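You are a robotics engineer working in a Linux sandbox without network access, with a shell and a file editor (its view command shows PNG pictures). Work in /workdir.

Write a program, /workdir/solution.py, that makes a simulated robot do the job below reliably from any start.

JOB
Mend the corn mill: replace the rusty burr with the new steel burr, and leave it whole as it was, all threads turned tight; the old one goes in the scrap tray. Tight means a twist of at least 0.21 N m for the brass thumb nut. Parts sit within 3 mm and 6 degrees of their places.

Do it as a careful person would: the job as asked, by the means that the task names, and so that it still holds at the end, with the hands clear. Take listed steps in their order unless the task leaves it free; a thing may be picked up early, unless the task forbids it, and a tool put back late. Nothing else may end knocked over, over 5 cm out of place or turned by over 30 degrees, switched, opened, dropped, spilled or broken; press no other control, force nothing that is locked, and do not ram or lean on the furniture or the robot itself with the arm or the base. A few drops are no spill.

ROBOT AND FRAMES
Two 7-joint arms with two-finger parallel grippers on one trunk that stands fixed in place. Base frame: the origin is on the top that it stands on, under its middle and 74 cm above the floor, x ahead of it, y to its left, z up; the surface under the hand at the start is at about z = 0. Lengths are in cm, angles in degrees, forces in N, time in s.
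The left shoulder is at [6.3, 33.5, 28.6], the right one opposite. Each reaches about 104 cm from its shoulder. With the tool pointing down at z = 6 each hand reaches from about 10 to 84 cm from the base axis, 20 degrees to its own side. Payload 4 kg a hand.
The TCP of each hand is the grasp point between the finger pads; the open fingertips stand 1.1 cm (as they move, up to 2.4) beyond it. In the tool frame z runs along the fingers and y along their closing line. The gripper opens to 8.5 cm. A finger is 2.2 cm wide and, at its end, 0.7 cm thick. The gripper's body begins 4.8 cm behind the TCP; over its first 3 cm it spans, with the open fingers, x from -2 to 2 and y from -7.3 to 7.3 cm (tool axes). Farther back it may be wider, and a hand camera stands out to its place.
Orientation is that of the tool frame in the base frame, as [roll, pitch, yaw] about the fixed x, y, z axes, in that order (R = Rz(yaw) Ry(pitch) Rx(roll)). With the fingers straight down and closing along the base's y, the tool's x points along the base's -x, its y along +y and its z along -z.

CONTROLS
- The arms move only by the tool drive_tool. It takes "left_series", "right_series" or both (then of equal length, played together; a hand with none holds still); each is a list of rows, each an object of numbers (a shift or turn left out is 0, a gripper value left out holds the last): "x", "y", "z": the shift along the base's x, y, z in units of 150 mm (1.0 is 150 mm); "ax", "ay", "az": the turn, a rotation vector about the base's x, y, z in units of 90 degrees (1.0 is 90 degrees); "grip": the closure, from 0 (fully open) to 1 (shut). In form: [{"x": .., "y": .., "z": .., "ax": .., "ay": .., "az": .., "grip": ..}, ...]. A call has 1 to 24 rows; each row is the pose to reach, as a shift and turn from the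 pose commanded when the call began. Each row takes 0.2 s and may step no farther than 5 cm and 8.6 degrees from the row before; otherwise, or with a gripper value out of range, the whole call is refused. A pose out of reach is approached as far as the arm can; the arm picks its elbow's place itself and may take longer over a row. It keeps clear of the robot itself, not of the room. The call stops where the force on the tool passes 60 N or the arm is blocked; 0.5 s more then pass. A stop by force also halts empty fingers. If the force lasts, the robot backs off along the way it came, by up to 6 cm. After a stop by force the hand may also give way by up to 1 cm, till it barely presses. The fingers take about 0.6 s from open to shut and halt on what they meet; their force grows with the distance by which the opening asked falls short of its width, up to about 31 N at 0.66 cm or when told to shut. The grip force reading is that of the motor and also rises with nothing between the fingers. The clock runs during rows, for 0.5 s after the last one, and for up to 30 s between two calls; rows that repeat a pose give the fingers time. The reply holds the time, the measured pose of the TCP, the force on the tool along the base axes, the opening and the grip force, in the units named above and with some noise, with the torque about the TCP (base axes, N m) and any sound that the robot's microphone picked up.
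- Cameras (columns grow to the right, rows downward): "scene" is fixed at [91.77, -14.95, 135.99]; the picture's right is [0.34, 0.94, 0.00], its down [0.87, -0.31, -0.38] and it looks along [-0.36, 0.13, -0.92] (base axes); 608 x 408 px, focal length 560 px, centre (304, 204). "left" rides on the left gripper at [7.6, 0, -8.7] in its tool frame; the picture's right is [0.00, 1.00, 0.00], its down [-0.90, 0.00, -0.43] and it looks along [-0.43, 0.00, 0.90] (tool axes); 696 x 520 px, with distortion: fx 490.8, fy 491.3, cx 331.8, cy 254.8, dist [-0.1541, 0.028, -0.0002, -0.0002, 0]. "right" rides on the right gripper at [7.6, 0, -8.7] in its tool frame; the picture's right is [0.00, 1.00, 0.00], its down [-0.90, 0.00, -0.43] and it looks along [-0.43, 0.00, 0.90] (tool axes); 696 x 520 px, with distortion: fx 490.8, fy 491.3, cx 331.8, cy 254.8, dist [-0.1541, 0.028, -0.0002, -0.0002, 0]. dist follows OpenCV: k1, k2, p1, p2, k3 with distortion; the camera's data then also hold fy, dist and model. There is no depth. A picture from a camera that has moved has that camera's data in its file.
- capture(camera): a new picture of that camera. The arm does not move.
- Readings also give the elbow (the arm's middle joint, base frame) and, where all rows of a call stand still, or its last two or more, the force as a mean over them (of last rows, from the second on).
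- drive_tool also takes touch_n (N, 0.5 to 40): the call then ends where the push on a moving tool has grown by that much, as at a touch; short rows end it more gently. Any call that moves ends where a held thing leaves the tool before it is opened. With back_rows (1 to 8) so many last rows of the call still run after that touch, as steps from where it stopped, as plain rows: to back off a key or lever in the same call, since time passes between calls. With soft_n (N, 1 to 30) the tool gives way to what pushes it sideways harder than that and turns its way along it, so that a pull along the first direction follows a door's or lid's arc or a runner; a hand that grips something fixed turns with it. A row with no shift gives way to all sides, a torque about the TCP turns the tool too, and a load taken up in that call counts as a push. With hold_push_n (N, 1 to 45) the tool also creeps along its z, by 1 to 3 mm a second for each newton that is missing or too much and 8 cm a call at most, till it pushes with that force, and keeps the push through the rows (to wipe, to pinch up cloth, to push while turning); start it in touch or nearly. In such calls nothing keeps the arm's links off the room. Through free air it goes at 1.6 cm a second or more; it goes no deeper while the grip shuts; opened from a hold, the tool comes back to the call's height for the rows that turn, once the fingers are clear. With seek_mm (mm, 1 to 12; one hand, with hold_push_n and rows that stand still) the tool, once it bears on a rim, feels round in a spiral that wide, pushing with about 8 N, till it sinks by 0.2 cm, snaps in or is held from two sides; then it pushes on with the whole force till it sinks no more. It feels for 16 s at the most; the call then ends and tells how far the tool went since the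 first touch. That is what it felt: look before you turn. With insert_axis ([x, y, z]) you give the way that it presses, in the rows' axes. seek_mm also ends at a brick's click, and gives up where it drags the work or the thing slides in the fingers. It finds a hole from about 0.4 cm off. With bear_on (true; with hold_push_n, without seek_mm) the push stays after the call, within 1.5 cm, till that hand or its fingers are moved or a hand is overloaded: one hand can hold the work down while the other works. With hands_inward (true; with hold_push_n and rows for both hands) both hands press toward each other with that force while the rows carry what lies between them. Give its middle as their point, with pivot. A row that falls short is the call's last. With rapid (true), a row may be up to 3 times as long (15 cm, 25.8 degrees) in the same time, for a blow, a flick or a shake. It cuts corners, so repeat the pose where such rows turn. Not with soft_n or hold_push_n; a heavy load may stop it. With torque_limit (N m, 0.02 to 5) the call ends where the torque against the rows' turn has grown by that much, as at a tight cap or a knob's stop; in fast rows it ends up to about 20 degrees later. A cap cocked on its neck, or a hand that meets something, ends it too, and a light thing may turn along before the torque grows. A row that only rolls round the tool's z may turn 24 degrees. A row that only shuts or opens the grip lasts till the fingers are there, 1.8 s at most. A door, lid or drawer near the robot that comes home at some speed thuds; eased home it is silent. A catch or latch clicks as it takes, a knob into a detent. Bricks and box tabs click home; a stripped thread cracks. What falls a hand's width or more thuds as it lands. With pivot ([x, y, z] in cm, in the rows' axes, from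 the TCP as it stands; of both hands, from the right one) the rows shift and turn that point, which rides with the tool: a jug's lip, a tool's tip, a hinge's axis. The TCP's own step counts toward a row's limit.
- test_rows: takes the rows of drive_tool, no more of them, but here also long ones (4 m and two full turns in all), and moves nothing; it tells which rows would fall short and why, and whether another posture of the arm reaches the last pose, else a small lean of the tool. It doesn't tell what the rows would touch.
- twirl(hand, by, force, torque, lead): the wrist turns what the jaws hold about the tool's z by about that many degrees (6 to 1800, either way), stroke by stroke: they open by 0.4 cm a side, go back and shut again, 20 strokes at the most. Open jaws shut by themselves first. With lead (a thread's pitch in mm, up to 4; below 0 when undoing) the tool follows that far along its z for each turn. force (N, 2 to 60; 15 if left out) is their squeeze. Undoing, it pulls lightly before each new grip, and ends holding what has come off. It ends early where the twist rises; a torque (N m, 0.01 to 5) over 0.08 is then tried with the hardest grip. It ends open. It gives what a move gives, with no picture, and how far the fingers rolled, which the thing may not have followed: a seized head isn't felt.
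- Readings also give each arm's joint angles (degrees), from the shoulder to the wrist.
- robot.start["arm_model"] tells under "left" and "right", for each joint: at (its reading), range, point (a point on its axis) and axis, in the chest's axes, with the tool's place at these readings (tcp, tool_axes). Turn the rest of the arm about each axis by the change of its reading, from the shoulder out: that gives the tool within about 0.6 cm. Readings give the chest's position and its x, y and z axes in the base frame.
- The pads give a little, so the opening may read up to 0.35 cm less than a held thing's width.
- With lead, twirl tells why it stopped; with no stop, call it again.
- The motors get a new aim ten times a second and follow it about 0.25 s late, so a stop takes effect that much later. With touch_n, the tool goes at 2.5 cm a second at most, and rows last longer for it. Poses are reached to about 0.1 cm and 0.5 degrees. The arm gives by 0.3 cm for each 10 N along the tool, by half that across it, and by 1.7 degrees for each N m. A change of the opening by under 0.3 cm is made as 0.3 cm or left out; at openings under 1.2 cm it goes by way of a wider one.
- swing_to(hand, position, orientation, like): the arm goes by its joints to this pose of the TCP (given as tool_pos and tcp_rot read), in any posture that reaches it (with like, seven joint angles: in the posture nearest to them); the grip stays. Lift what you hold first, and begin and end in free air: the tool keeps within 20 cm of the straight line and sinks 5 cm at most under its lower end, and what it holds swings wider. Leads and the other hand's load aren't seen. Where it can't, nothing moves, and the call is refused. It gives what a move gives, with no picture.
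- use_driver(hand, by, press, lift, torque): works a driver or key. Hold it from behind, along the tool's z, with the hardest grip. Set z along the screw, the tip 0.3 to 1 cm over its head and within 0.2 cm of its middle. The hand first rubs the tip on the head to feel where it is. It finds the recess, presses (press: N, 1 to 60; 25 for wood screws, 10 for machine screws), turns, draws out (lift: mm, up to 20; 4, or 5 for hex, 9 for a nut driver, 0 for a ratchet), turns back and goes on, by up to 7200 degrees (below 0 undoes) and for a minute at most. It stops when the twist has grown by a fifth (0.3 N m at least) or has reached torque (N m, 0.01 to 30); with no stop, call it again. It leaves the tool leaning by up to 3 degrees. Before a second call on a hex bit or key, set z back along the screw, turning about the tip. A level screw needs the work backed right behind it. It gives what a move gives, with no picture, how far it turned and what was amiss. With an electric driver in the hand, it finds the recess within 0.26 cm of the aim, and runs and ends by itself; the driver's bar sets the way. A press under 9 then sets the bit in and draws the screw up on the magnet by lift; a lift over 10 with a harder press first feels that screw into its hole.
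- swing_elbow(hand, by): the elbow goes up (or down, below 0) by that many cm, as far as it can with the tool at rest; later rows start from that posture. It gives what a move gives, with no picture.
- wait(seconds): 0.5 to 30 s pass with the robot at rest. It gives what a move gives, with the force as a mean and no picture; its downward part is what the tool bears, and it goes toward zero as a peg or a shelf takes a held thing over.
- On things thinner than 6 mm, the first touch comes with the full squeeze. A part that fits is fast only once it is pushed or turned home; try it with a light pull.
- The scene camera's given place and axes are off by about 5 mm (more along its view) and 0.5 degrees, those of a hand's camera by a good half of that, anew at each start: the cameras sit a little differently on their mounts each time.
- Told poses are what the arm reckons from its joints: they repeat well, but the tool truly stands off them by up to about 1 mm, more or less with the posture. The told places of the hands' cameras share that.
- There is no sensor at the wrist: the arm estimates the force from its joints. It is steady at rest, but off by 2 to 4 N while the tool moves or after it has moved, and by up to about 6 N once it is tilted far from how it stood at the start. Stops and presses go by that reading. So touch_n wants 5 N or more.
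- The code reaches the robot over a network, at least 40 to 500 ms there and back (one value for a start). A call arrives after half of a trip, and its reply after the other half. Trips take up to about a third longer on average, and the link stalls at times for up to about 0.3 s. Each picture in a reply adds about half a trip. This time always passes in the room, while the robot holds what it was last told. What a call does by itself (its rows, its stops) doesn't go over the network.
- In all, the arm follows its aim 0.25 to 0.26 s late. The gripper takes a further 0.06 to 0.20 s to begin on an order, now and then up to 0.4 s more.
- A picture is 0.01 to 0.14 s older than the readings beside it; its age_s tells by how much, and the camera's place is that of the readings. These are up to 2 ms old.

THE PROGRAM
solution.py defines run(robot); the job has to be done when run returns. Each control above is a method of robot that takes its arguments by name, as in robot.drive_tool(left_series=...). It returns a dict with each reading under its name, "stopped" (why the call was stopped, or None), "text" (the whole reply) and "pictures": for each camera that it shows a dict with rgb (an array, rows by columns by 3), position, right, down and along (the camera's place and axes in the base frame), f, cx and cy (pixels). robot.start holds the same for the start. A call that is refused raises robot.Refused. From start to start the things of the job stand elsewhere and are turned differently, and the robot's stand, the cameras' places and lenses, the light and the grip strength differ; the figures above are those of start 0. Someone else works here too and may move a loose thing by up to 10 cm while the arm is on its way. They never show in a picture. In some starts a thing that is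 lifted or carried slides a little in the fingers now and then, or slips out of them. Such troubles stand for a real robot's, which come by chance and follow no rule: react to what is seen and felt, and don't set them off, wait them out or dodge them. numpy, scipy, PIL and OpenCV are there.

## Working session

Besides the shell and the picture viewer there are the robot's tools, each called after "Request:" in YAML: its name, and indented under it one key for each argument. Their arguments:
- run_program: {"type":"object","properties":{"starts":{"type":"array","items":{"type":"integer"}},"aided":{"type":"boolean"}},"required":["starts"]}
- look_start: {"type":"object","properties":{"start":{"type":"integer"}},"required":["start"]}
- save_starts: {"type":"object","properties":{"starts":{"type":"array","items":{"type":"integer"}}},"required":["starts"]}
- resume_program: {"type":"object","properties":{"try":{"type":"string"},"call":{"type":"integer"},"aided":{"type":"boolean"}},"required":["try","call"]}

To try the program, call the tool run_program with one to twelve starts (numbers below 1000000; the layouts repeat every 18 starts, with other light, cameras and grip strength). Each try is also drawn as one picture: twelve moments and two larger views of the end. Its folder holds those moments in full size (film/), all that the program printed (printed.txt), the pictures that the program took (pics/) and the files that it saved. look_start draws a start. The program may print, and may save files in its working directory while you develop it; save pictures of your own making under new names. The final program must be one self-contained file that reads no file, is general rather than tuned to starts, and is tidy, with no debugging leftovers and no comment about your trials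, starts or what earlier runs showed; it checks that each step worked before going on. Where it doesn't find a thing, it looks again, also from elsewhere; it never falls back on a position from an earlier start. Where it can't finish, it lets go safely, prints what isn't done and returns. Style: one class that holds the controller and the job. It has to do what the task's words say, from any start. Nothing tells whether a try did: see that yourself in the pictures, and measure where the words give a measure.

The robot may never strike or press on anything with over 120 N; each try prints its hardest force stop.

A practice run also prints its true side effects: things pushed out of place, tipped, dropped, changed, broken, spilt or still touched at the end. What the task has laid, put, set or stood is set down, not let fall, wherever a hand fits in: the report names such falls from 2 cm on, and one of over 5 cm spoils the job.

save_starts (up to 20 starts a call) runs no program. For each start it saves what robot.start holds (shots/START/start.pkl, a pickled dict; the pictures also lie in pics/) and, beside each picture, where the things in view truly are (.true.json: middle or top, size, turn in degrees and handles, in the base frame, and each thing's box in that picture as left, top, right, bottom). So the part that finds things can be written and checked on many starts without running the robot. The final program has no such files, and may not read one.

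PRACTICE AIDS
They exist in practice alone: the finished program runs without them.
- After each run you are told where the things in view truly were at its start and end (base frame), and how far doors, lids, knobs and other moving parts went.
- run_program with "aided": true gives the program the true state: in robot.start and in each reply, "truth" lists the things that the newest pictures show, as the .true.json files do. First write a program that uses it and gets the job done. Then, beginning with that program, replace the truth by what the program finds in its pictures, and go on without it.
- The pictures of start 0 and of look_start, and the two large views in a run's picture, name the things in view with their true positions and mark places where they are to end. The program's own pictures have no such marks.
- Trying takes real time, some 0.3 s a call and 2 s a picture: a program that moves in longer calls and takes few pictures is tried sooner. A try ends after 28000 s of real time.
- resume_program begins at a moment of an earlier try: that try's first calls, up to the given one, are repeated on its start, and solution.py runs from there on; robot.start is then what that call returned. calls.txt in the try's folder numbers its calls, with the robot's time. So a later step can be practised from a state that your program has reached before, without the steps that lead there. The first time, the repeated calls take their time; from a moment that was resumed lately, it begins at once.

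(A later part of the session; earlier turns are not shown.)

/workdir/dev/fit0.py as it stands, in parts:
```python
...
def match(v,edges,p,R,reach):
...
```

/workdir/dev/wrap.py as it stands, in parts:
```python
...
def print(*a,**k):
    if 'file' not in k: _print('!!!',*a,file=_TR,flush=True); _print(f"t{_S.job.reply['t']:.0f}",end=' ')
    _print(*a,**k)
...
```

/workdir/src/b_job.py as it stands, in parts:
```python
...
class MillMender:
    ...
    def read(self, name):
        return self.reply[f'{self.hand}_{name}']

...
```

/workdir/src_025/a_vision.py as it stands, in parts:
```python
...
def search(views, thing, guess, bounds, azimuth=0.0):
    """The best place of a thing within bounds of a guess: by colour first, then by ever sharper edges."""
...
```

```bash
cd /workdir && for s in 120 125 182; do f=runs/026_start$s/trace.txt; grep SPOT $f | head -4; n=$(grep -n "nut has slipped" $f | head -1 | cut -d: -f1); sed -n "$((n-7)),$((n+12))p" $f | cut -c1-210; echo; done
```

```text
   SPOT hopper 36 -10 0 0
   SPOT crank 48 -10 0 -30
   SPOT nut 56 -36 0 0
44 t121 undo_nut.turn_nut.move  [42.84 -26.99 19.14 | 160 -0.0 -0.1] F-5 4 -2 Mz-0.18 w3.0 J-40 55 -95 108 55 83 93 e53  
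45 t123 undo_nut.turn_nut.jaws  [42.84 -26.99 19.15 | 161 -0.1 -0.1] F-2 1 0 Mz-0.16 w3.93 J-40 55 -95 108 55 83 94 e53  
46 t127 undo_nut.turn_nut.move  [42.93 -27.02 19.17 | -140 -0.0 0.0] F-1 2 1 Mz0.03 w3.93 J64 49 96 112 -50 81 -93 e56  
47 t129 undo_nut.turn_nut.pinch.jaws:nut  [42.96 -27.08 19.18 | -140 -0.3 -0.1] F-1 1 2 Mz-0.08 w3.0 J63 49 96 112 -50 81 -93 e56  
48 t133 undo_nut.turn_nut.move  [42.92 -27.01 19.30 | 160 0.3 -0.3] F-3 3 -0 Mz-0.12 w3.0 J-41 51 -91 108 52 79 97 e56  
49 t134 undo_nut.move  [42.93 -27.07 19.95 | 160 0.2 -0.3] F-0 3 0 Mz-0.29 w3.0 J-42 50 -91 108 51 80 97 e56  
50 t136 lay_aside.carry_aside._carry2.carry.travel.move:nut  [45.47 -28.83 21.47 | 136 0.3 -0.1] F-2 2 -1 Mz-0.12 w0.0 J-42 47 -86 102 48 79 83 e58 stopped in row 5 (right hand): the held thing left the tool; t
!!! Trouble: the nut has slipped out of the fingers
51 t137 recover.jaws  [45.45 -28.86 21.45 | 136 0.2 -0.1] F-2 2 0 Mz-0.09 w1.0 J-42 47 -86 102 48 79 83 e58  ['heard: thud']
52 t138 recover.move  [45.42 -28.78 28.53 | 136 0.2 -0.1] F-2 1 -0 Mz-0.16 w1.0 J-44 42 -90 94 42 88 87 e60  
53 t142 lay_aside.set_right.nut_is_shut_in.where.look_down_on.travel.move:nut  [37.54 -34.75 36.60 | 37 20.1 -0.1] F-1 1 0 Mz-0.26 w8.48 J-112 24 -120 106 12 69 27 e67  
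54 PIC lay_aside.set_right.nut_is_shut_in.where.look_down_on:nut
      fit nut [42.92 -27.03 15.60] yaw -23.8 tilt 0.0 e0.56 c0.00 NO ERR -564.48 -72.03 88.90 yaw 0.0 true tilt 90
      fit nut [46.39 -29.33 14.50] yaw 0.0 tilt 0.0 e0.21 c0.00 NO ERR -561.01 -74.33 87.80 yaw 0.0 true tilt 90
      fit nut [43.39 -25.75 8.40] yaw 0.0 tilt 0.0 e0.54 c0.00 NO ERR -564.01 -70.75 81.70 yaw 0.0 true tilt 90
      fit nut [42.92 -27.03 9.70] yaw 0.0 tilt 0.0 e0.50 c0.00 NO ERR -564.48 -72.03 83.00 yaw 0.0 true tilt 90
      fit nut [48.96 -31.82 0.70] yaw 0.0 tilt 0.0 e0.34 c0.00 NO ERR -558.44 -76.82 74.00 yaw 0.0 true tilt 90
55 t148 lay_aside.set_right.nut_is_shut_in.where.look_down_on.travel.move:nut  [41.59 -37.96 36.64 | 67 20.0 0.1] F-1 0 2 Mz-0.14 w8.48 J-84 34 -98 92 18 81 54 e64  
56 PIC lay_aside.set_right.nut_is_shut_in.where.look_down_on:nut
      fit nut [42.92 -27.03 15.60] yaw -23.8 tilt 0.0 e0.55 c0.00 NO ERR -903.86 -165.24 88.90 yaw 0.0 true tilt 90

   SPOT hopper 64 -12 0 0
   SPOT crank 52 -14 0 150
   SPOT nut 66 -36 0 0
215 t399 run_nut_down.install.take.reach_for.move:nut  [66.06 -36.08 4.84 | 45 -0.3 0.1] F-0 0 0 Mz0.16 w4.32 J4 54 15 70 -14 58 58 e53  
216 t400 run_nut_down.install.take.reach_for.move:nut  [66.04 -36.03 2.94 | 45 -0.3 0.1] F-1 -0 0 Mz0.14 w4.32 J4 56 14 70 -14 56 58 e52  
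217 t402 run_nut_down.install.take.pinch.jaws:nut  [66.03 -36.03 2.90 | 45 -0.3 0.1] F-2 -1 0 Mz0.19 w3.04 J4 56 14 70 -14 55 58 e52  
218 PIC run_nut_down.install.take.gauge:nut
      fit nut [65.95 -36.11 -0.04] yaw -120.0 tilt 0.0 e0.81 c1.00 ERR -0.05 -0.01 -0.04 yaw 0.0 true tilt 1
219 t403 run_nut_down.install.take.lift.move:nut  [66.01 -36.09 5.89 | 45 -0.3 0.1] F-2 0 -1 Mz-0.02 w3.04 J4 54 15 70 -14 59 57 e53  
220 t406 run_nut_down.install._carry2.carry.travel.move:nut  [60.42 -32.15 21.87 | 45 -0.3 -0.1] F-0 -0 1 Mz0.05 w0.0 J10 36 17 73 -10 72 52 e62 stopped in row 7 (right hand): the held thing left the tool; the 
!!! Trouble: the nut has slipped out of the fingers
221 t407 recover.jaws  [60.39 -32.14 21.84 | 45 -0.3 -0.1] F-0 0 0 Mz0.14 w0.99 J10 36 17 73 -10 72 52 e62  ['heard: thud, thud']
222 t408 recover.move  [60.41 -32.10 28.93 | 45 -0.2 -0.1] F-1 0 -0 Mz0.06 w0.99 J10 34 16 64 -9 84 50 e64  
223 t410 run_nut_down.set_right.nut_is_shut_in.where.look_down_on.travel.move:nut  [51.80 -37.37 36.73 | 31 20.2 0.0] F0 -1 -1 Mz-0.06 w8.44 J-0 9 18 89 -19 70 54 e70  
224 PIC run_nut_down.set_right.nut_is_shut_in.where.look_down_on:nut
      fit nut [53.16 -27.22 14.50] yaw 0.0 tilt 0.0 e0.44 c0.00 NO ERR -13.84 2.38 87.80 yaw 0.0 true tilt 90
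      fit nut [52.84 -25.88 8.40] yaw 0.0 tilt 0.0 e0.34 c0.00 NO ERR -14.16 3.72 81.70 yaw 0.0 true tilt 90
      fit nut [53.00 -27.03 9.70] yaw 0.0 tilt 0.0 e0.50 c0.00 NO ERR -14.00 2.57 83.00 yaw 0.0 true tilt 90
      fit nut [57.92 -30.66 2.20] yaw -1.0 tilt 90.0 e0.19 c0.30 NO ERR -8.18 -1.07 74.60 yaw 0.0 true tilt 90
225 t418 run_nut_down.set_right.nut_is_shut_in.where.look_down_on.travel.move:nut  [52.33 -46.84 33.27 | 62 34.9 -0.3] F-0 0 0 Mz0.11 w8.44 J-34 24 6 81 -37 84 108 e67  
226 PIC run_nut_down.set_right.nut_is_shut_in.where.look_down_on:nut
      fit nut [47.02 -32.26 0.70] yaw 0.0 tilt 0.0 e0.31 c0.00 NO ERR -19.98 -2.66 74.00 yaw 0.0 true tilt 90
227 PIC run_nut_down.set_right.nut_is_shut_in.where.look_at_scene:nut

   SPOT hopper 32 -5 0 45
   SPOT crank 46 -11 0 225
   SPOT nut 34 7 0 45
   SPOT steel burr 46 19 0 45
      fit nut [34.48 7.22 0.00] yaw -15.2 tilt 0.0 e0.91 c1.00 ERR -0.02 0.02 0.00 yaw 0.0 true tilt 0
193 t356 run_nut_down.install.take.reach_for.move:nut  [34.52 7.19 4.89 | -60 0.3 -0.1] F2 -1 -0 Mz0.14 w4.32 J69 44 23 96 -23 44 -95 e59  
194 t358 run_nut_down.install.take.reach_for.move:nut  [34.53 7.25 2.88 | -60 0.3 -0.1] F-1 -2 0 Mz0.05 w4.32 J69 46 22 97 -24 42 -95 e58  
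195 t360 run_nut_down.install.take.pinch.jaws:nut  [34.55 7.21 2.87 | -60 -0.1 0.2] F-0 -2 0 Mz0.01 w3.04 J68 46 22 97 -24 41 -94 e58  
196 PIC run_nut_down.install.take.gauge:nut
      fit nut [34.52 7.25 -0.03] yaw -15.2 tilt 0.0 e0.89 c1.00 ERR 0.02 -0.05 -0.03 yaw 0.0 true tilt 0
197 t362 run_nut_down.install.take.lift.move:nut  [34.50 7.22 5.91 | -60 -0.1 0.2] F0 -1 -2 Mz-0.19 w0.0 J69 43 23 97 -22 45 -96 e59 stopped in row 2 (right hand): the held thing left the tool; the commanded po
!!! Trouble: the nut has slipped out of the fingers
198 t363 recover.jaws  [34.50 7.21 5.89 | -60 -0.1 0.2] F0 -1 -2 Mz-0.19 w1.01 J69 43 23 97 -22 45 -96 e59  
199 t365 recover.move  [34.47 7.23 12.86 | -60 -0.1 0.2] F0 0 0 Mz-0.1 w1.01 J71 37 26 93 -19 54 -98 e62  
200 t368 run_nut_down.set_right.nut_is_shut_in.where.look_down_on.travel.move:nut  [32.15 6.12 30.36 | 25 5.1 0.0] F1 -0 -3 Mz-0.01 w8.48 J64 19 8 84 -0 73 -31 e68  
201 PIC run_nut_down.set_right.nut_is_shut_in.where.look_down_on:nut
      fit nut [53.02 7.79 14.50] yaw 0.0 tilt 0.0 e0.00 c0.00 NO ERR 18.62 0.49 14.50 yaw 0.0 true tilt 0
      fit nut [45.21 3.62 8.34] yaw -0.6 tilt 14.7 e0.23 c0.00 NO ERR 10.81 -3.68 8.34 yaw 0.0 true tilt 0
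      fit nut [49.49 4.26 9.70] yaw 0.0 tilt 0.0 e0.50 c0.00 NO ERR 15.09 -3.04 9.70 yaw 0.0 true tilt 0
      fit nut [34.43 7.36 0.00] yaw 0.0 tilt 0.0 e0.70 c1.00 ERR 0.03 0.06 0.00 yaw 0.0 true tilt 0
202 t375 run_nut_down.set_right.nut_is_shut_in.where.glimpse.look_down_on.travel.move:nut  [32.97 6.69 18.50 | 25 5.1 0.0] F-1 -0 0 Mz-0.02 w8.48 J64 27 9 96 -2 54 -29 e66  
203 PIC run_nut_down.set_right.nut_is_shut_in.where.glimpse.look_down_on:nut
      fit nut [34.43 7.32 0.00] yaw 0.0 tilt 0.0 e0.77 c1.00 ERR 0.03 0.02 0.00 yaw 0.0 true tilt 0
204 t380 run_nut_down.install.take.reach_for.travel.move:nut  [34.48 7.35 9.81 | 90 -0.1 0.0] F0 -1 1 Mz0.08 w5.27 J48 39 -10 93 8 49 28 e62  
```

```bash
cd /workdir && f=runs/026_start128/trace.txt; n=$(grep -n "fell short" $f | head -1 | cut -d: -f1); sed -n "$((n-7)),$((n+14))p" $f | cut -c1-230; echo; f=runs/026_start124/trace.txt; n=$(grep -n "no way" $f | head -1 | cut -d: -f1); sed -n "$((n-6)),$((n+8))p" $f | cut -c1-230
```

```text
100 PIC scrap.take.gauge:rusty_burr
      fit rusty burr [49.47 4.17 6.25] yaw 45.0 tilt 0.0 e0.67 c0.66 ERR -0.03 -0.03 0.05 yaw -0.0 true tilt 0
101 t198 scrap.take.lift.move:rusty_burr  [49.04 4.19 21.83 | -5 33.1 -0.1] F-1 0 -3 Mz-0.12 w5.52 J56 29 1 94 40 46 -87 e65  
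102 t200 scrap._carry2.carry.travel.move:rusty_burr  [67.66 19.47 11.29 | 30 33.0 -0.1] F-0 1 -5 Mz-0.15 w5.52 J36 60 -18 56 36 37 -35 e50  
103 PIC scrap.confirm:tray
      fit tray [68.24 19.79 0.00] yaw 68.5 tilt 0.0 e0.94 c1.00 ERR 0.04 -0.01 0.00 yaw -0.5 true tilt 0.0
104 t202 scrap.move:rusty_burr  [67.57 19.33 5.65 | 30 32.5 -0.3] F-1 -0 -6 Mz0.03 w5.52 J37 64 -15 57 38 32 -37 e47  
!!! Trouble: the arm fell short
105 t203 recover.lift.move  [67.79 19.50 9.83 | 30 33.0 -0.1] F-2 0 -5 Mz-0.25 w5.52 J36 61 -16 56 36 35 -35 e49  
!!! Trouble: the arm fell short
106 t204 scrap._carry2.carry.travel.move:rusty_burr  [67.80 19.63 11.29 | 30 33.1 -0.2] F-1 0 -4 Mz-0.11 w5.52 J36 60 -17 55 36 37 -34 e50  
107 PIC scrap.confirm:tray
      fit tray [68.14 19.70 0.00] yaw 68.5 tilt 0.0 e0.90 c0.96 ERR -0.06 -0.10 0.00 yaw -0.5 true tilt 0.0
108 t206 scrap.move:rusty_burr  [67.90 19.71 7.45 | 30 33.9 -0.1] F0 -0 -1 Mz-0.08 w5.52 J37 63 -14 57 37 31 -37 e48  
109 PIC scrap.confirm:tray
      fit tray [67.67 19.34 0.00] yaw 68.4 tilt 0.0 e0.90 c1.00 ERR -0.53 -0.46 0.00 yaw -0.6 true tilt 0.0
110 PIC scrap.set_down.gauge:rusty_burr
      fit rusty burr [68.11 19.72 3.76] yaw 79.9 tilt 0.8 e0.97 c1.00 ERR 0.01 0.02 0.06 yaw -0.1 true tilt 0
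111 t208 scrap.set_down.move:rusty_burr  [67.55 19.43 7.14 | 30 33.2 -0.2] F-2 2 -6 Mz-0.24 w5.52 J37 63 -14 58 37 32 -37 e48  
112 t210 scrap.set_down.lower.move:rusty_burr  [67.48 19.42 3.58 | 30 33.2 -0.2] F-1 1 -2 Mz-0.05 w5.52 J38 65 -12 58 37 28 -39 e46  
113 PIC scrap.set_down.lower.gauge:rusty_burr
      fit rusty burr [67.88 19.69 0.63] yaw 79.9 tilt 0.1 e0.96 c1.00 ERR -0.02 -0.01 0.03 yaw -0.1 true tilt 0

232 t492 tighten_nut twirl [17.01 -6.99 18.42 | -162 -0.1 -0.1] F0 1 1 Mz-0.15 w4.55 J35 36 -62 102 36 64 53 e63 the twist at the wrist rose to the torque asked for ['fingers rolled: 0.0', 'strokes: 2']
233 t493 tighten_nut.move  [17.02 -6.99 25.45 | -162 -0.1 0.0] F2 2 -0 Mz-0.07 w4.55 J32 32 -66 94 30 74 58 e65  
234 PIC tighten_nut.confirm:nut
      fit nut [17.00 -6.91 15.60] yaw 0.0 tilt 0.0 e0.82 c1.00 ERR 0.00 0.09 0.00 yaw 0.0 true tilt 0
235 t496 inspect.where.look_down_on.travel.regroup.move:tray  [17.05 -6.97 41.01 | -162 -0.0 0.0] F-0 0 0 Mz-0.01 w4.55 J34 26 -70 70 25 99 64 e67  
236 t500 inspect.where.look_down_on.travel.regroup.swing_over:tray swing_to [16.99 1.09 45.96 | -71 25.0 -0.2] F0 1 -1 Mz-0.01 w4.55 J68 -14 -2 96 -2 74 2 e69  
!!! Trouble: the arm finds no way there
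237 t503 inspect.where.look_down_on.travel.move:tray  [15.45 19.54 28.93 | -156 5.1 0.2] F1 0 1 Mz0.03 w8.47 J86 -22 26 125 4 75 92 e68  
238 PIC inspect.where.look_down_on:tray
      fit tray [13.09 18.69 0.00] yaw -89.4 tilt 0.0 e0.91 c1.00 ERR -0.01 0.09 0.00 yaw -0.4 true tilt 0.0
239 PIC inspect.confirm:rusty_burr
      fit rusty burr [12.99 18.63 0.40] yaw 50.2 tilt 0.0 e0.96 c1.00 ERR -0.01 0.13 0.00 yaw 0.2 true tilt 0
240 t508 inspect.look_down_on.travel.move  [17.72 -4.45 32.91 | -106 5.0 0.1] F1 1 -1 Mz-0.08 w8.47 J83 8 16 94 -5 74 39 e70  
241 PIC inspect.look_down_on
      fit mill [16.97 -6.94 -0.01] yaw 89.7 tilt 0.0 e0.56 c0.74 ERR -0.03 0.16 -0.01 yaw -0.3 true tilt 0.0
```

View /workdir/runs/026_start125/film.png

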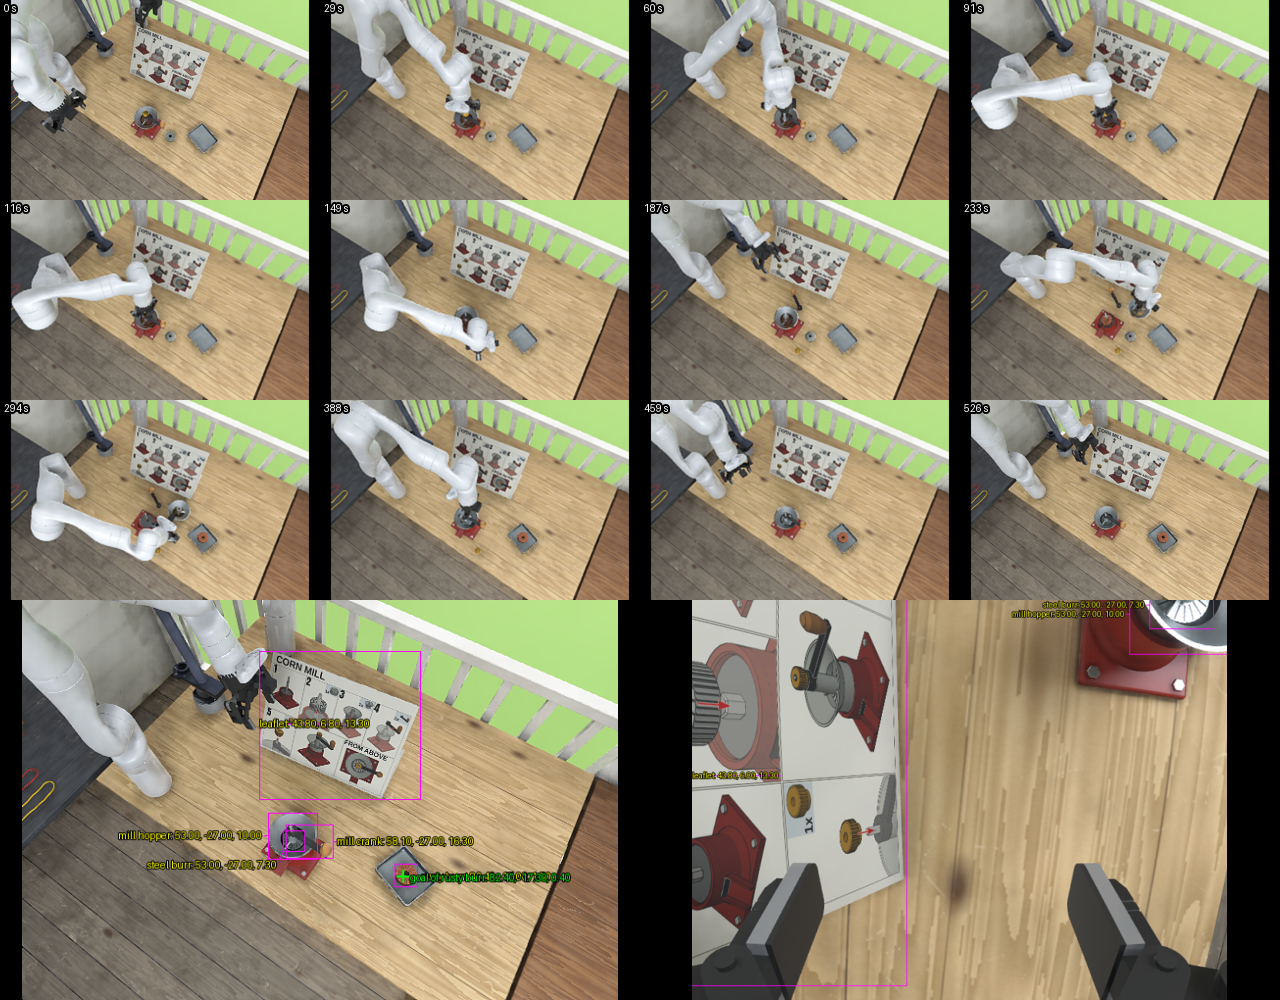

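```bash
cd /workdir && cat > dev/t_slips.py <<'EOF'
import glob,re,sys,collections
tot=collections.Counter()
for f in sorted(glob.glob('/workdir/runs/*/trace.txt')):
    run=f.split('/')[-2]
    if int(run[:3])<12: continue
    L=open(f).read().split('\n')
    for i,l in enumerate(L):
        m=re.match(r'!!! Trouble: (?:the (.*) has slipped|dropped (.*))',l)
        if not m: continue
        name=m.group(1) or m.group(2); real=bool(m.group(1))
        prev=[x for x in L[:i] if re.match(r'\d+ t\d+',x)][-1]
        pos=re.search(r'\[(.*?) \|',prev).group(1)
        nxt=[x for x in L[i:i+40] if x.strip().startswith('fit '+name) and 'ERR' in x]
        out='?'
        if nxt:
            a=re.search(r'\[(.*?)\].*ERR (\S+) (\S+) (\S+) .*true tilt (\S+)',nxt[0]); p=[float(x) for x in a.group(1).split()]; e=[float(a.group(k)) for k in (2,3,4)]
            t=[round(x-y) for x,y in zip(p,e)]; out=f'{t} tilt {a.group(5)}'+(' FLOOR' if t[2]<-20 else '')
        tot[(name,real,'FLOOR' in out)]+=1
        if name in sys.argv[1:] and (real or 'FLOOR' in out): print(run,'real' if real else 'exp',name,prev.split()[2][-28:],pos,'->',out)
for k in sorted(tot): print(k,tot[k])
EOF
python dev/t_slips.py nut 'steel burr' 'rusty burr' | cut -c1-150; cat dev/x_fall.py | head -30
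```

```text
013_start49 exp nut ravel.move._series2.jaws:nut 27.88 -25.88 21.47 -> [111, -43, -74] tilt 180 FLOOR
018_start65 real nut nch_as_it_lies.lift.move:nut 39.23 -10.39 9.34 -> [41, -10, 4] tilt 102
019_start61 exp nut carry_aside._carry2.jaws:nut 43.26 -29.27 23.11 -> [136, -275, -73] tilt 90 FLOOR
019_start63 exp nut carry_aside._carry2.jaws:nut 46.04 -27.18 22.23 -> [-59, -182, -73] tilt 90 FLOOR
019_start67 real nut carry2.carry.travel.move:nut 28.54 -25.64 25.06 -> ?
019_start69 real nut carry2.carry.travel.move:nut 38.62 -13.13 11.16 -> [38, -13, 4] tilt 6
019_start74 real nut carry2.carry.travel.move:nut 47.28 4.02 23.19 -> [50, 4, 16] tilt 0
019_start74 real nut nch_as_it_lies.lift.move:nut 48.79 4.68 14.00 -> [43, 9, 0] tilt 159
021_start95 exp nut ravel.move._series2.jaws:nut 60.74 -27.85 23.54 -> [259, 16, -73] tilt 90 FLOOR
021_start95 exp steel burr ove._series2.jaws:steel_burr 46.35 -30.42 21.84 -> [15, -322, -71] tilt 90 FLOOR
024_start108 real nut n.install.take.lift.move:nut 58.33 9.32 5.82 -> [58, 9, 2] tilt 0
026_start120 real nut carry2.carry.travel.move:nut 45.47 -28.83 21.47 -> [607, 45, -73] tilt 90 FLOOR
026_start125 real rusty burr ap.take.lift.move:rusty_burr 52.73 -26.69 16.69 -> [53, -27, 6] tilt 0
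026_start125 real nut carry2.carry.travel.move:nut 60.42 -32.15 21.87 -> [67, -30, -73] tilt 90 FLOOR
026_start182 real nut n.install.take.lift.move:nut 34.50 7.22 5.91 -> [34, 7, 0] tilt 0
('crank', False, False) 18
('crank', False, True) 2
('crank', True, False) 7
('hopper', False, False) 15
('hopper', False, True) 3
('hopper', True, False) 5
('nut', False, False) 81
('nut', False, True) 4
('nut', True, False) 7
('nut', True, True) 2
('rusty burr', False, False) 18
('rusty burr', True, False) 1
('steel burr', False, False) 16
('steel burr', False, True) 1

# ---- experiment: drop each part on purpose from the carrying height and let the program recover
import os as _os
_NUM=int(_os.getcwd().rsplit('start',1)[-1]) if 'start' in _os.getcwd() else 0
_S.drop=False; _rng=np.random.default_rng(_NUM)
_series=MillMender.series
def _series2(self,poses,opening=None):
    out=_series(self,poses,opening)
    if _S.drop and self.held and _sys._getframe(1).f_code.co_name=='move' and 'carry' in _stack():
        P=np.array(poses); d=np.linalg.norm(P[:,:2]-self.at['mill'].p[:2],axis=1); e=np.linalg.norm(P[:,:2]-P[-1,:2],axis=1)
        ok=np.flatnonzero((P[:,2]>P[:,2].max()-3)&(d>(11 if self.held!='nut' else 8))&((e>9)|(self.held!='rusty burr')))
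        if len(ok):
            k=int(_rng.choice(ok)); rows=out[f'{self.hand}_series']; _S.drop=False
            for r in rows[k:]: r['grip']=float(1-(self.grip.width+0.8)/8.53)
            del rows[k+4:]; _say('   DROP',self.held,'row',k,_r(poses[k])); name=self.held
            self.call('drive_tool',**out); self.aim=self.measured(); self.lose_hold(); self.jaws(0); raise RuntimeError('dropped '+name)
    return out
MillMender.series=_series2
def run(robot):
    _S.job=J=MillMender(_Log(robot))
    for step in (J.find_mill,J.measure_mill,J.make_room,J.undo_nut): J.attempt(step)
    for name in ('nut','crank','hopper','rusty burr','steel burr'):
        _S.drop=True; t=J.reply['t']
        try: J.attempt(*((J.scrap,) if name=='rusty burr' else (J.install,name) if name=='steel burr' else (J.lay_aside,name))); ok=True
        except MillMender.Stuck: ok=False
        T=[x for x in _S.truth or [] if x['name']==_N[name]]
        print('RESULT',name,ok,'not dropped' if _S.drop else '',f"{J.reply['t']-t:.0f}s",[(x['centre'],x['tilt']) for x in T])
        if not ok:
            _S.drop=False; J.give_up()
            if J.held: break
```

```bash
cd /workdir && f=runs/026_start110/trace.txt; grep -n "DROP\|!!!\|SPOT\|pinch.jaws:nut\|put_down_loosely.move\|reach_for.travel.move:nut" $f | grep -v "undo_nut" | cut -c1-190 | sed 's/lay_aside.set_right.//; s/run_nut_down.set_right.//' | head -60; n=$(grep -n "not where it was" $f | head -1 | cut -d: -f1); sed -n "$((n-12)),$((n+1))p" $f | cut -c1-200
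```

```text
20:   SPOT hopper 32 -5 0 45
21:   SPOT crank 46 -11 0 225
22:   SPOT nut 34 7 0 45
63:   DROP nut 44.80 3.92 0.00
66:!!! Trouble: dropped nut
76:   SPOT hopper 36 -9 0 45
77:   SPOT crank 34 7 0 225
78:   SPOT nut 48 -11 0 45
137:101 t254 pinch_as_it_lies.reach_for.travel.move:nut  [48.81 2.12 18.31 | 69 14.8 0.1] F1 2 1 Mz-0.2 w5.45 J16 35 -30 89 12 47 22 e63  
146:107 t264 pinch_as_it_lies.pinch.jaws:nut  [48.65 2.07 11.30 | 70 14.7 0.1] F1 2 1 Mz-0.03 w2.99 J18 40 -27 94 15 37 21 e61  
148:   SPOT nut 48 -11 0 45
150:110 t272 put_down_loosely.move:nut  [48.42 -10.79 2.87 | 105 14.6 0.1] F1 2 3 Mz-0.03 w2.99 J-4 51 -36 101 22 35 67 e56 stopped in row 9 (right hand): the force on th
152:112 t276 put_down_loosely.move:nut  [48.70 -11.82 10.83 | 105 14.6 0.0] F1 1 -0 Mz-0.25 w4.41 J-9 43 -42 98 18 46 70 e60  
169:121 t302 pinch_as_it_lies.reach_for.travel.move:nut  [48.33 -10.34 9.98 | 16 -0.1 0.0] F-0 0 0 Mz-0.05 w5.37 J25 37 -5 96 4 47 -15 e62  
177:127 t310 pinch_as_it_lies.pinch.jaws:nut  [48.46 -10.29 2.95 | 17 -0.1 -0.2] F1 2 1 Mz0.03 w1.8 J25 44 -4 99 5 38 -16 e59  
179:   SPOT nut 48 -11 0 45
181:130 t318 put_down_loosely.move:nut  [48.47 -10.31 2.95 | 15 -0.1 -0.2] F1 1 1 Mz0.01 w1.8 J26 44 -4 99 5 38 -17 e59 stopped in row 9 (right hand): the force on the to
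183:132 t321 put_down_loosely.move:nut  [48.48 -10.28 10.95 | 15 -0.0 -0.1] F1 1 -0 Mz-0.19 w4.35 J25 36 -5 96 4 49 -16 e63  
192:137 t334 pinch_as_it_lies.reach_for.travel.move:nut  [48.30 -10.02 9.95 | 15 -0.3 -0.2] F-0 1 1 Mz-0.08 w5.39 J26 37 -4 96 3 48 -16 e62  
200:143 t342 pinch_as_it_lies.pinch.jaws:nut  [48.26 -10.02 2.96 | 16 -0.1 -0.2] F-0 2 2 Mz-0.04 w1.8 J26 44 -3 99 4 38 -16 e59  
202:   SPOT nut 44 -17 0 45
204:146 t350 put_down_loosely.move:nut  [44.54 -16.42 2.97 | -15 -0.4 -0.5] F0 1 2 Mz-0.13 w1.8 J26 39 4 111 -5 31 -34 e61 stopped in row 9 (right hand): the force on the
206:148 t353 put_down_loosely.move:nut  [44.58 -16.34 11.05 | -15 -0.1 -0.3] F1 1 -1 Mz-0.18 w4.35 J27 30 5 108 -4 43 -35 e65  
215:153 t366 pinch_as_it_lies.reach_for.travel.move:nut  [44.56 -15.98 10.00 | -16 0.1 0.3] F1 1 1 Mz-0.16 w5.37 J26 31 4 109 -4 41 -36 e65  
223:159 t376 pinch_as_it_lies.pinch.jaws:nut  [44.57 -16.00 3.05 | -17 0.3 0.4] F2 -0 1 Mz0.02 w1.8 J26 39 4 112 -5 29 -36 e61  
225:   SPOT nut 46 19 0 45
227:162 t385 put_down_loosely.move:nut  [46.59 19.72 3.03 | -15 0.6 0.5] F1 0 1 Mz-0.09 w1.8 J54 64 4 52 -3 64 -66 e47 stopped in row 9 (right hand): the force on the too
229:164 t389 put_down_loosely.move:nut  [46.48 19.62 11.05 | -15 0.6 0.5] F1 1 -1 Mz-0.29 w4.35 J54 58 4 48 -3 73 -66 e51  
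238:169 t403 pinch_as_it_lies.reach_for.travel.move:nut  [46.84 19.95 10.01 | -15 -0.2 0.1] F0 2 0 Mz-0.26 w5.39 J53 60 2 45 -2 74 -67 e49  
246:175 t412 pinch_as_it_lies.pinch.jaws:nut  [46.81 20.03 2.99 | -15 0.1 0.3] F2 2 1 Mz-0.04 w1.8 J53 64 2 49 -2 66 -66 e47  
248:   SPOT nut 38 -21 0 45
250:178 t421 put_down_loosely.move:nut  [38.62 -20.55 2.96 | -30 0.1 0.3] F0 2 0 Mz-0.04 w1.8 J23 34 3 125 -6 20 -45 e63 stopped in row 9 (right hand): the force on the t
252:180 t424 put_down_loosely.move:nut  [38.69 -20.46 11.09 | -30 0.2 0.5] F1 0 -0 Mz-0.24 w4.35 J25 23 6 121 -4 36 -47 e67  
253:!!! Trouble: the nut will not stand
263:186 t441 pinch_as_it_lies.reach_for.travel.move:nut  [39.03 -19.87 9.98 | 60 -15.0 0.3] F1 1 2 Mz-0.18 w5.39 J26 32 -3 109 12 53 23 e64  
271:192 t450 pinch_as_it_lies.pinch.jaws:nut  [38.99 -19.82 2.96 | 60 -14.9 0.2] F1 1 2 Mz-0.08 w2.99 J27 40 -2 111 14 42 20 e61  
273:   SPOT nut 38 -21 0 45
275:195 t459 put_down_loosely.move:nut  [38.45 -21.75 2.38 | 90 55.0 0.4] F2 3 3 Mz0.22 w2.99 J-61 78 -56 121 17 26 99 e38 stopped in row 8 (right hand): the force on the
277:197 t462 put_down_loosely.move:nut  [38.52 -25.03 8.65 | 90 55.0 0.4] F0 2 2 Mz-0.28 w4.41 J-68 72 -63 120 13 36 98 e42  
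286:!!! RESULT 0 True  319s [([38.2, -21.3, 0.9], 0)]
317:!!! Trouble: the crank has moved
347:245 t554 run_nut_down.install.take.reach_for.travel.move:nut  [38.35 -21.20 9.90 | -90 0.2 -0.3] F0 2 0 Mz-0.11 w5.31 J-117 -41 -111 121 -49 54 -55 e60  
355:251 t563 run_nut_down.install.take.pinch.jaws:nut  [38.42 -21.07 2.87 | -90 0.2 -0.1] F-1 1 1 Mz-0.07 w2.99 J-123 -49 -121 124 -63 46 -45 e56  
360:   DROP nut 49.66 7.09 0.00
363:!!! Trouble: dropped nut
376:263 t598 pinch_as_it_lies.reach_for.travel.move:nut  [46.76 12.77 15.61 | -88 13.1 0.1] F-0 -1 0 Mz-0.21 w5.45 J-113 -66 -117 41 -43 98 -119 e45  
377:264 t600 pinch_as_it_lies.reach_for.travel.move:nut  [47.14 12.87 9.90 | -95 15.3 0.0] F0 2 -1 Mz-0.16 w5.45 J-115 -72 -119 38 -44 97 -127 e41  
385:!!! Trouble: the nut is not where it was
397:274 t628 pinch_as_it_lies.reach_for.travel.move:nut  [46.71 12.68 15.56 | -88 13.3 0.1] F-0 1 0 Mz-0.03 w5.45 J-113 -66 -117 41 -43 98 -118 e45  
398:275 t630 pinch_as_it_lies.reach_for.travel.move:nut  [47.11 12.80 9.87 | -96 15.3 -0.1] F1 1 -1 Mz-0.18 w5.45 J-115 -72 -119 39 -44 97 -127 e41  
406:!!! Trouble: the nut is not where it was
449:299 t707 pinch_as_it_lies.reach_for.travel.move:nut  [46.55 12.63 15.47 | -89 13.4 0.1] F-1 1 -0 Mz-0.06 w5.45 J-112 -68 -111 41 -48 100 -118 e44  
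450:300 t708 pinch_as_it_lies.reach_for.travel.move:nut  [47.19 12.81 9.96 | -96 15.3 -0.3] F1 0 1 Mz-0.14 w5.45 J-115 -73 -113 38 -50 100 -127 e40  
458:!!! Trouble: the nut is not where it was
471:311 t739 pinch_as_it_lies.reach_for.travel.move:nut  [46.53 12.57 15.39 | -88 13.4 0.1] F0 1 1 Mz-0.26 w5.37 J-113 -66 -118 42 -42 98 -118 e45  
472:312 t741 pinch_as_it_lies.reach_for.travel.move:nut  [47.07 12.82 9.88 | -95 15.4 0.0] F0 -1 0 Mz-0.28 w5.37 J-115 -71 -120 39 -43 97 -127 e42  
480:!!! Trouble: the nut is not where it was
492:322 t768 pinch_as_it_lies.reach_for.travel.move:nut  [46.50 12.68 15.43 | -87 13.3 0.1] F0 1 -0 Mz-0.11 w5.45 J-111 -68 -109 42 -50 100 -115 e44  
493:323 t770 pinch_as_it_lies.reach_for.travel.move:nut  [47.12 12.94 9.96 | -94 15.2 0.3] F-0 0 1 Mz-0.13 w5.45 J-113 -74 -109 39 -53 100 -124 e40  
501:!!! Trouble: the nut is not where it was
261 t590 run_nut_down.set_right.nut_is_shut_in.where.glimpse.look_down_on.travel.move:nut  [41.29 11.12 18.32 | 19 20.2 0.0] F-0 2 0 Mz-0.17 w8.53 J-96 -38 -132 92 -25 44 -14 e61  
262 PIC run_nut_down.set_right.nut_is_shut_in.where.glimpse.look_down_on:nut
      fit nut [47.15 13.67 1.50] yaw -95.4 tilt 90.0 e0.51 c1.00 ERR 0.06 0.07 0.00 yaw 0.0 true tilt 90
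263 t598 run_nut_down.set_right.pinch_as_it_lies.reach_for.travel.move:nut  [46.76 12.77 15.61 | -88 13.1 0.1] F-0 -1 0 Mz-0.21 w5.45 J-113 -66 -117 41 -43 98 -119 e45  
264 t600 run_nut_down.set_right.pinch_as_it_lies.reach_for.travel.move:nut  [47.14 12.87 9.90 | -95 15.3 0.0] F0 2 -1 Mz-0.16 w5.45 J-115 -72 -119 38 -44 97 -127 e41  
265 PIC run_nut_down.set_right.pinch_as_it_lies.reach_for.confirm:nut
      fit nut [46.31 14.00 1.50] yaw -66.8 tilt 90.0 e0.24 c0.86 NO ERR -0.33 0.47 0.00 yaw 0.0 true tilt 90
      fit nut [46.21 13.91 1.50] yaw -61.4 tilt 90.0 e0.12 c0.93 NO ERR -0.36 0.42 0.00 yaw 0.0 true tilt 90
266 t603 run_nut_down.set_right.pinch_as_it_lies.reach_for.move:nut  [47.08 12.85 5.43 | -95 15.3 0.0] F1 2 -1 Mz-0.16 w4.44 J-114 -75 -119 41 -46 93 -126 e39  
267 PIC run_nut_down.set_right.pinch_as_it_lies.reach_for.confirm:nut
      fit nut [46.80 14.95 1.50] yaw -72.4 tilt 90.0 e0.23 c0.00 NO ERR 0.07 1.40 0.00 yaw 0.0 true tilt 90
      fit nut [54.33 3.43 1.50] yaw -22.0 tilt 90.0 e0.20 c0.61 NO ERR 8.16 -9.61 0.00 yaw 0.0 true tilt 90
!!! Trouble: the nut is not where it was
268 t606 recover.move  [47.05 12.90 12.27 | -95 15.3 0.0] F0 1 -0 Mz-0.02 w4.44 J-115 -70 -117 36 -45 100 -127 e42  
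```

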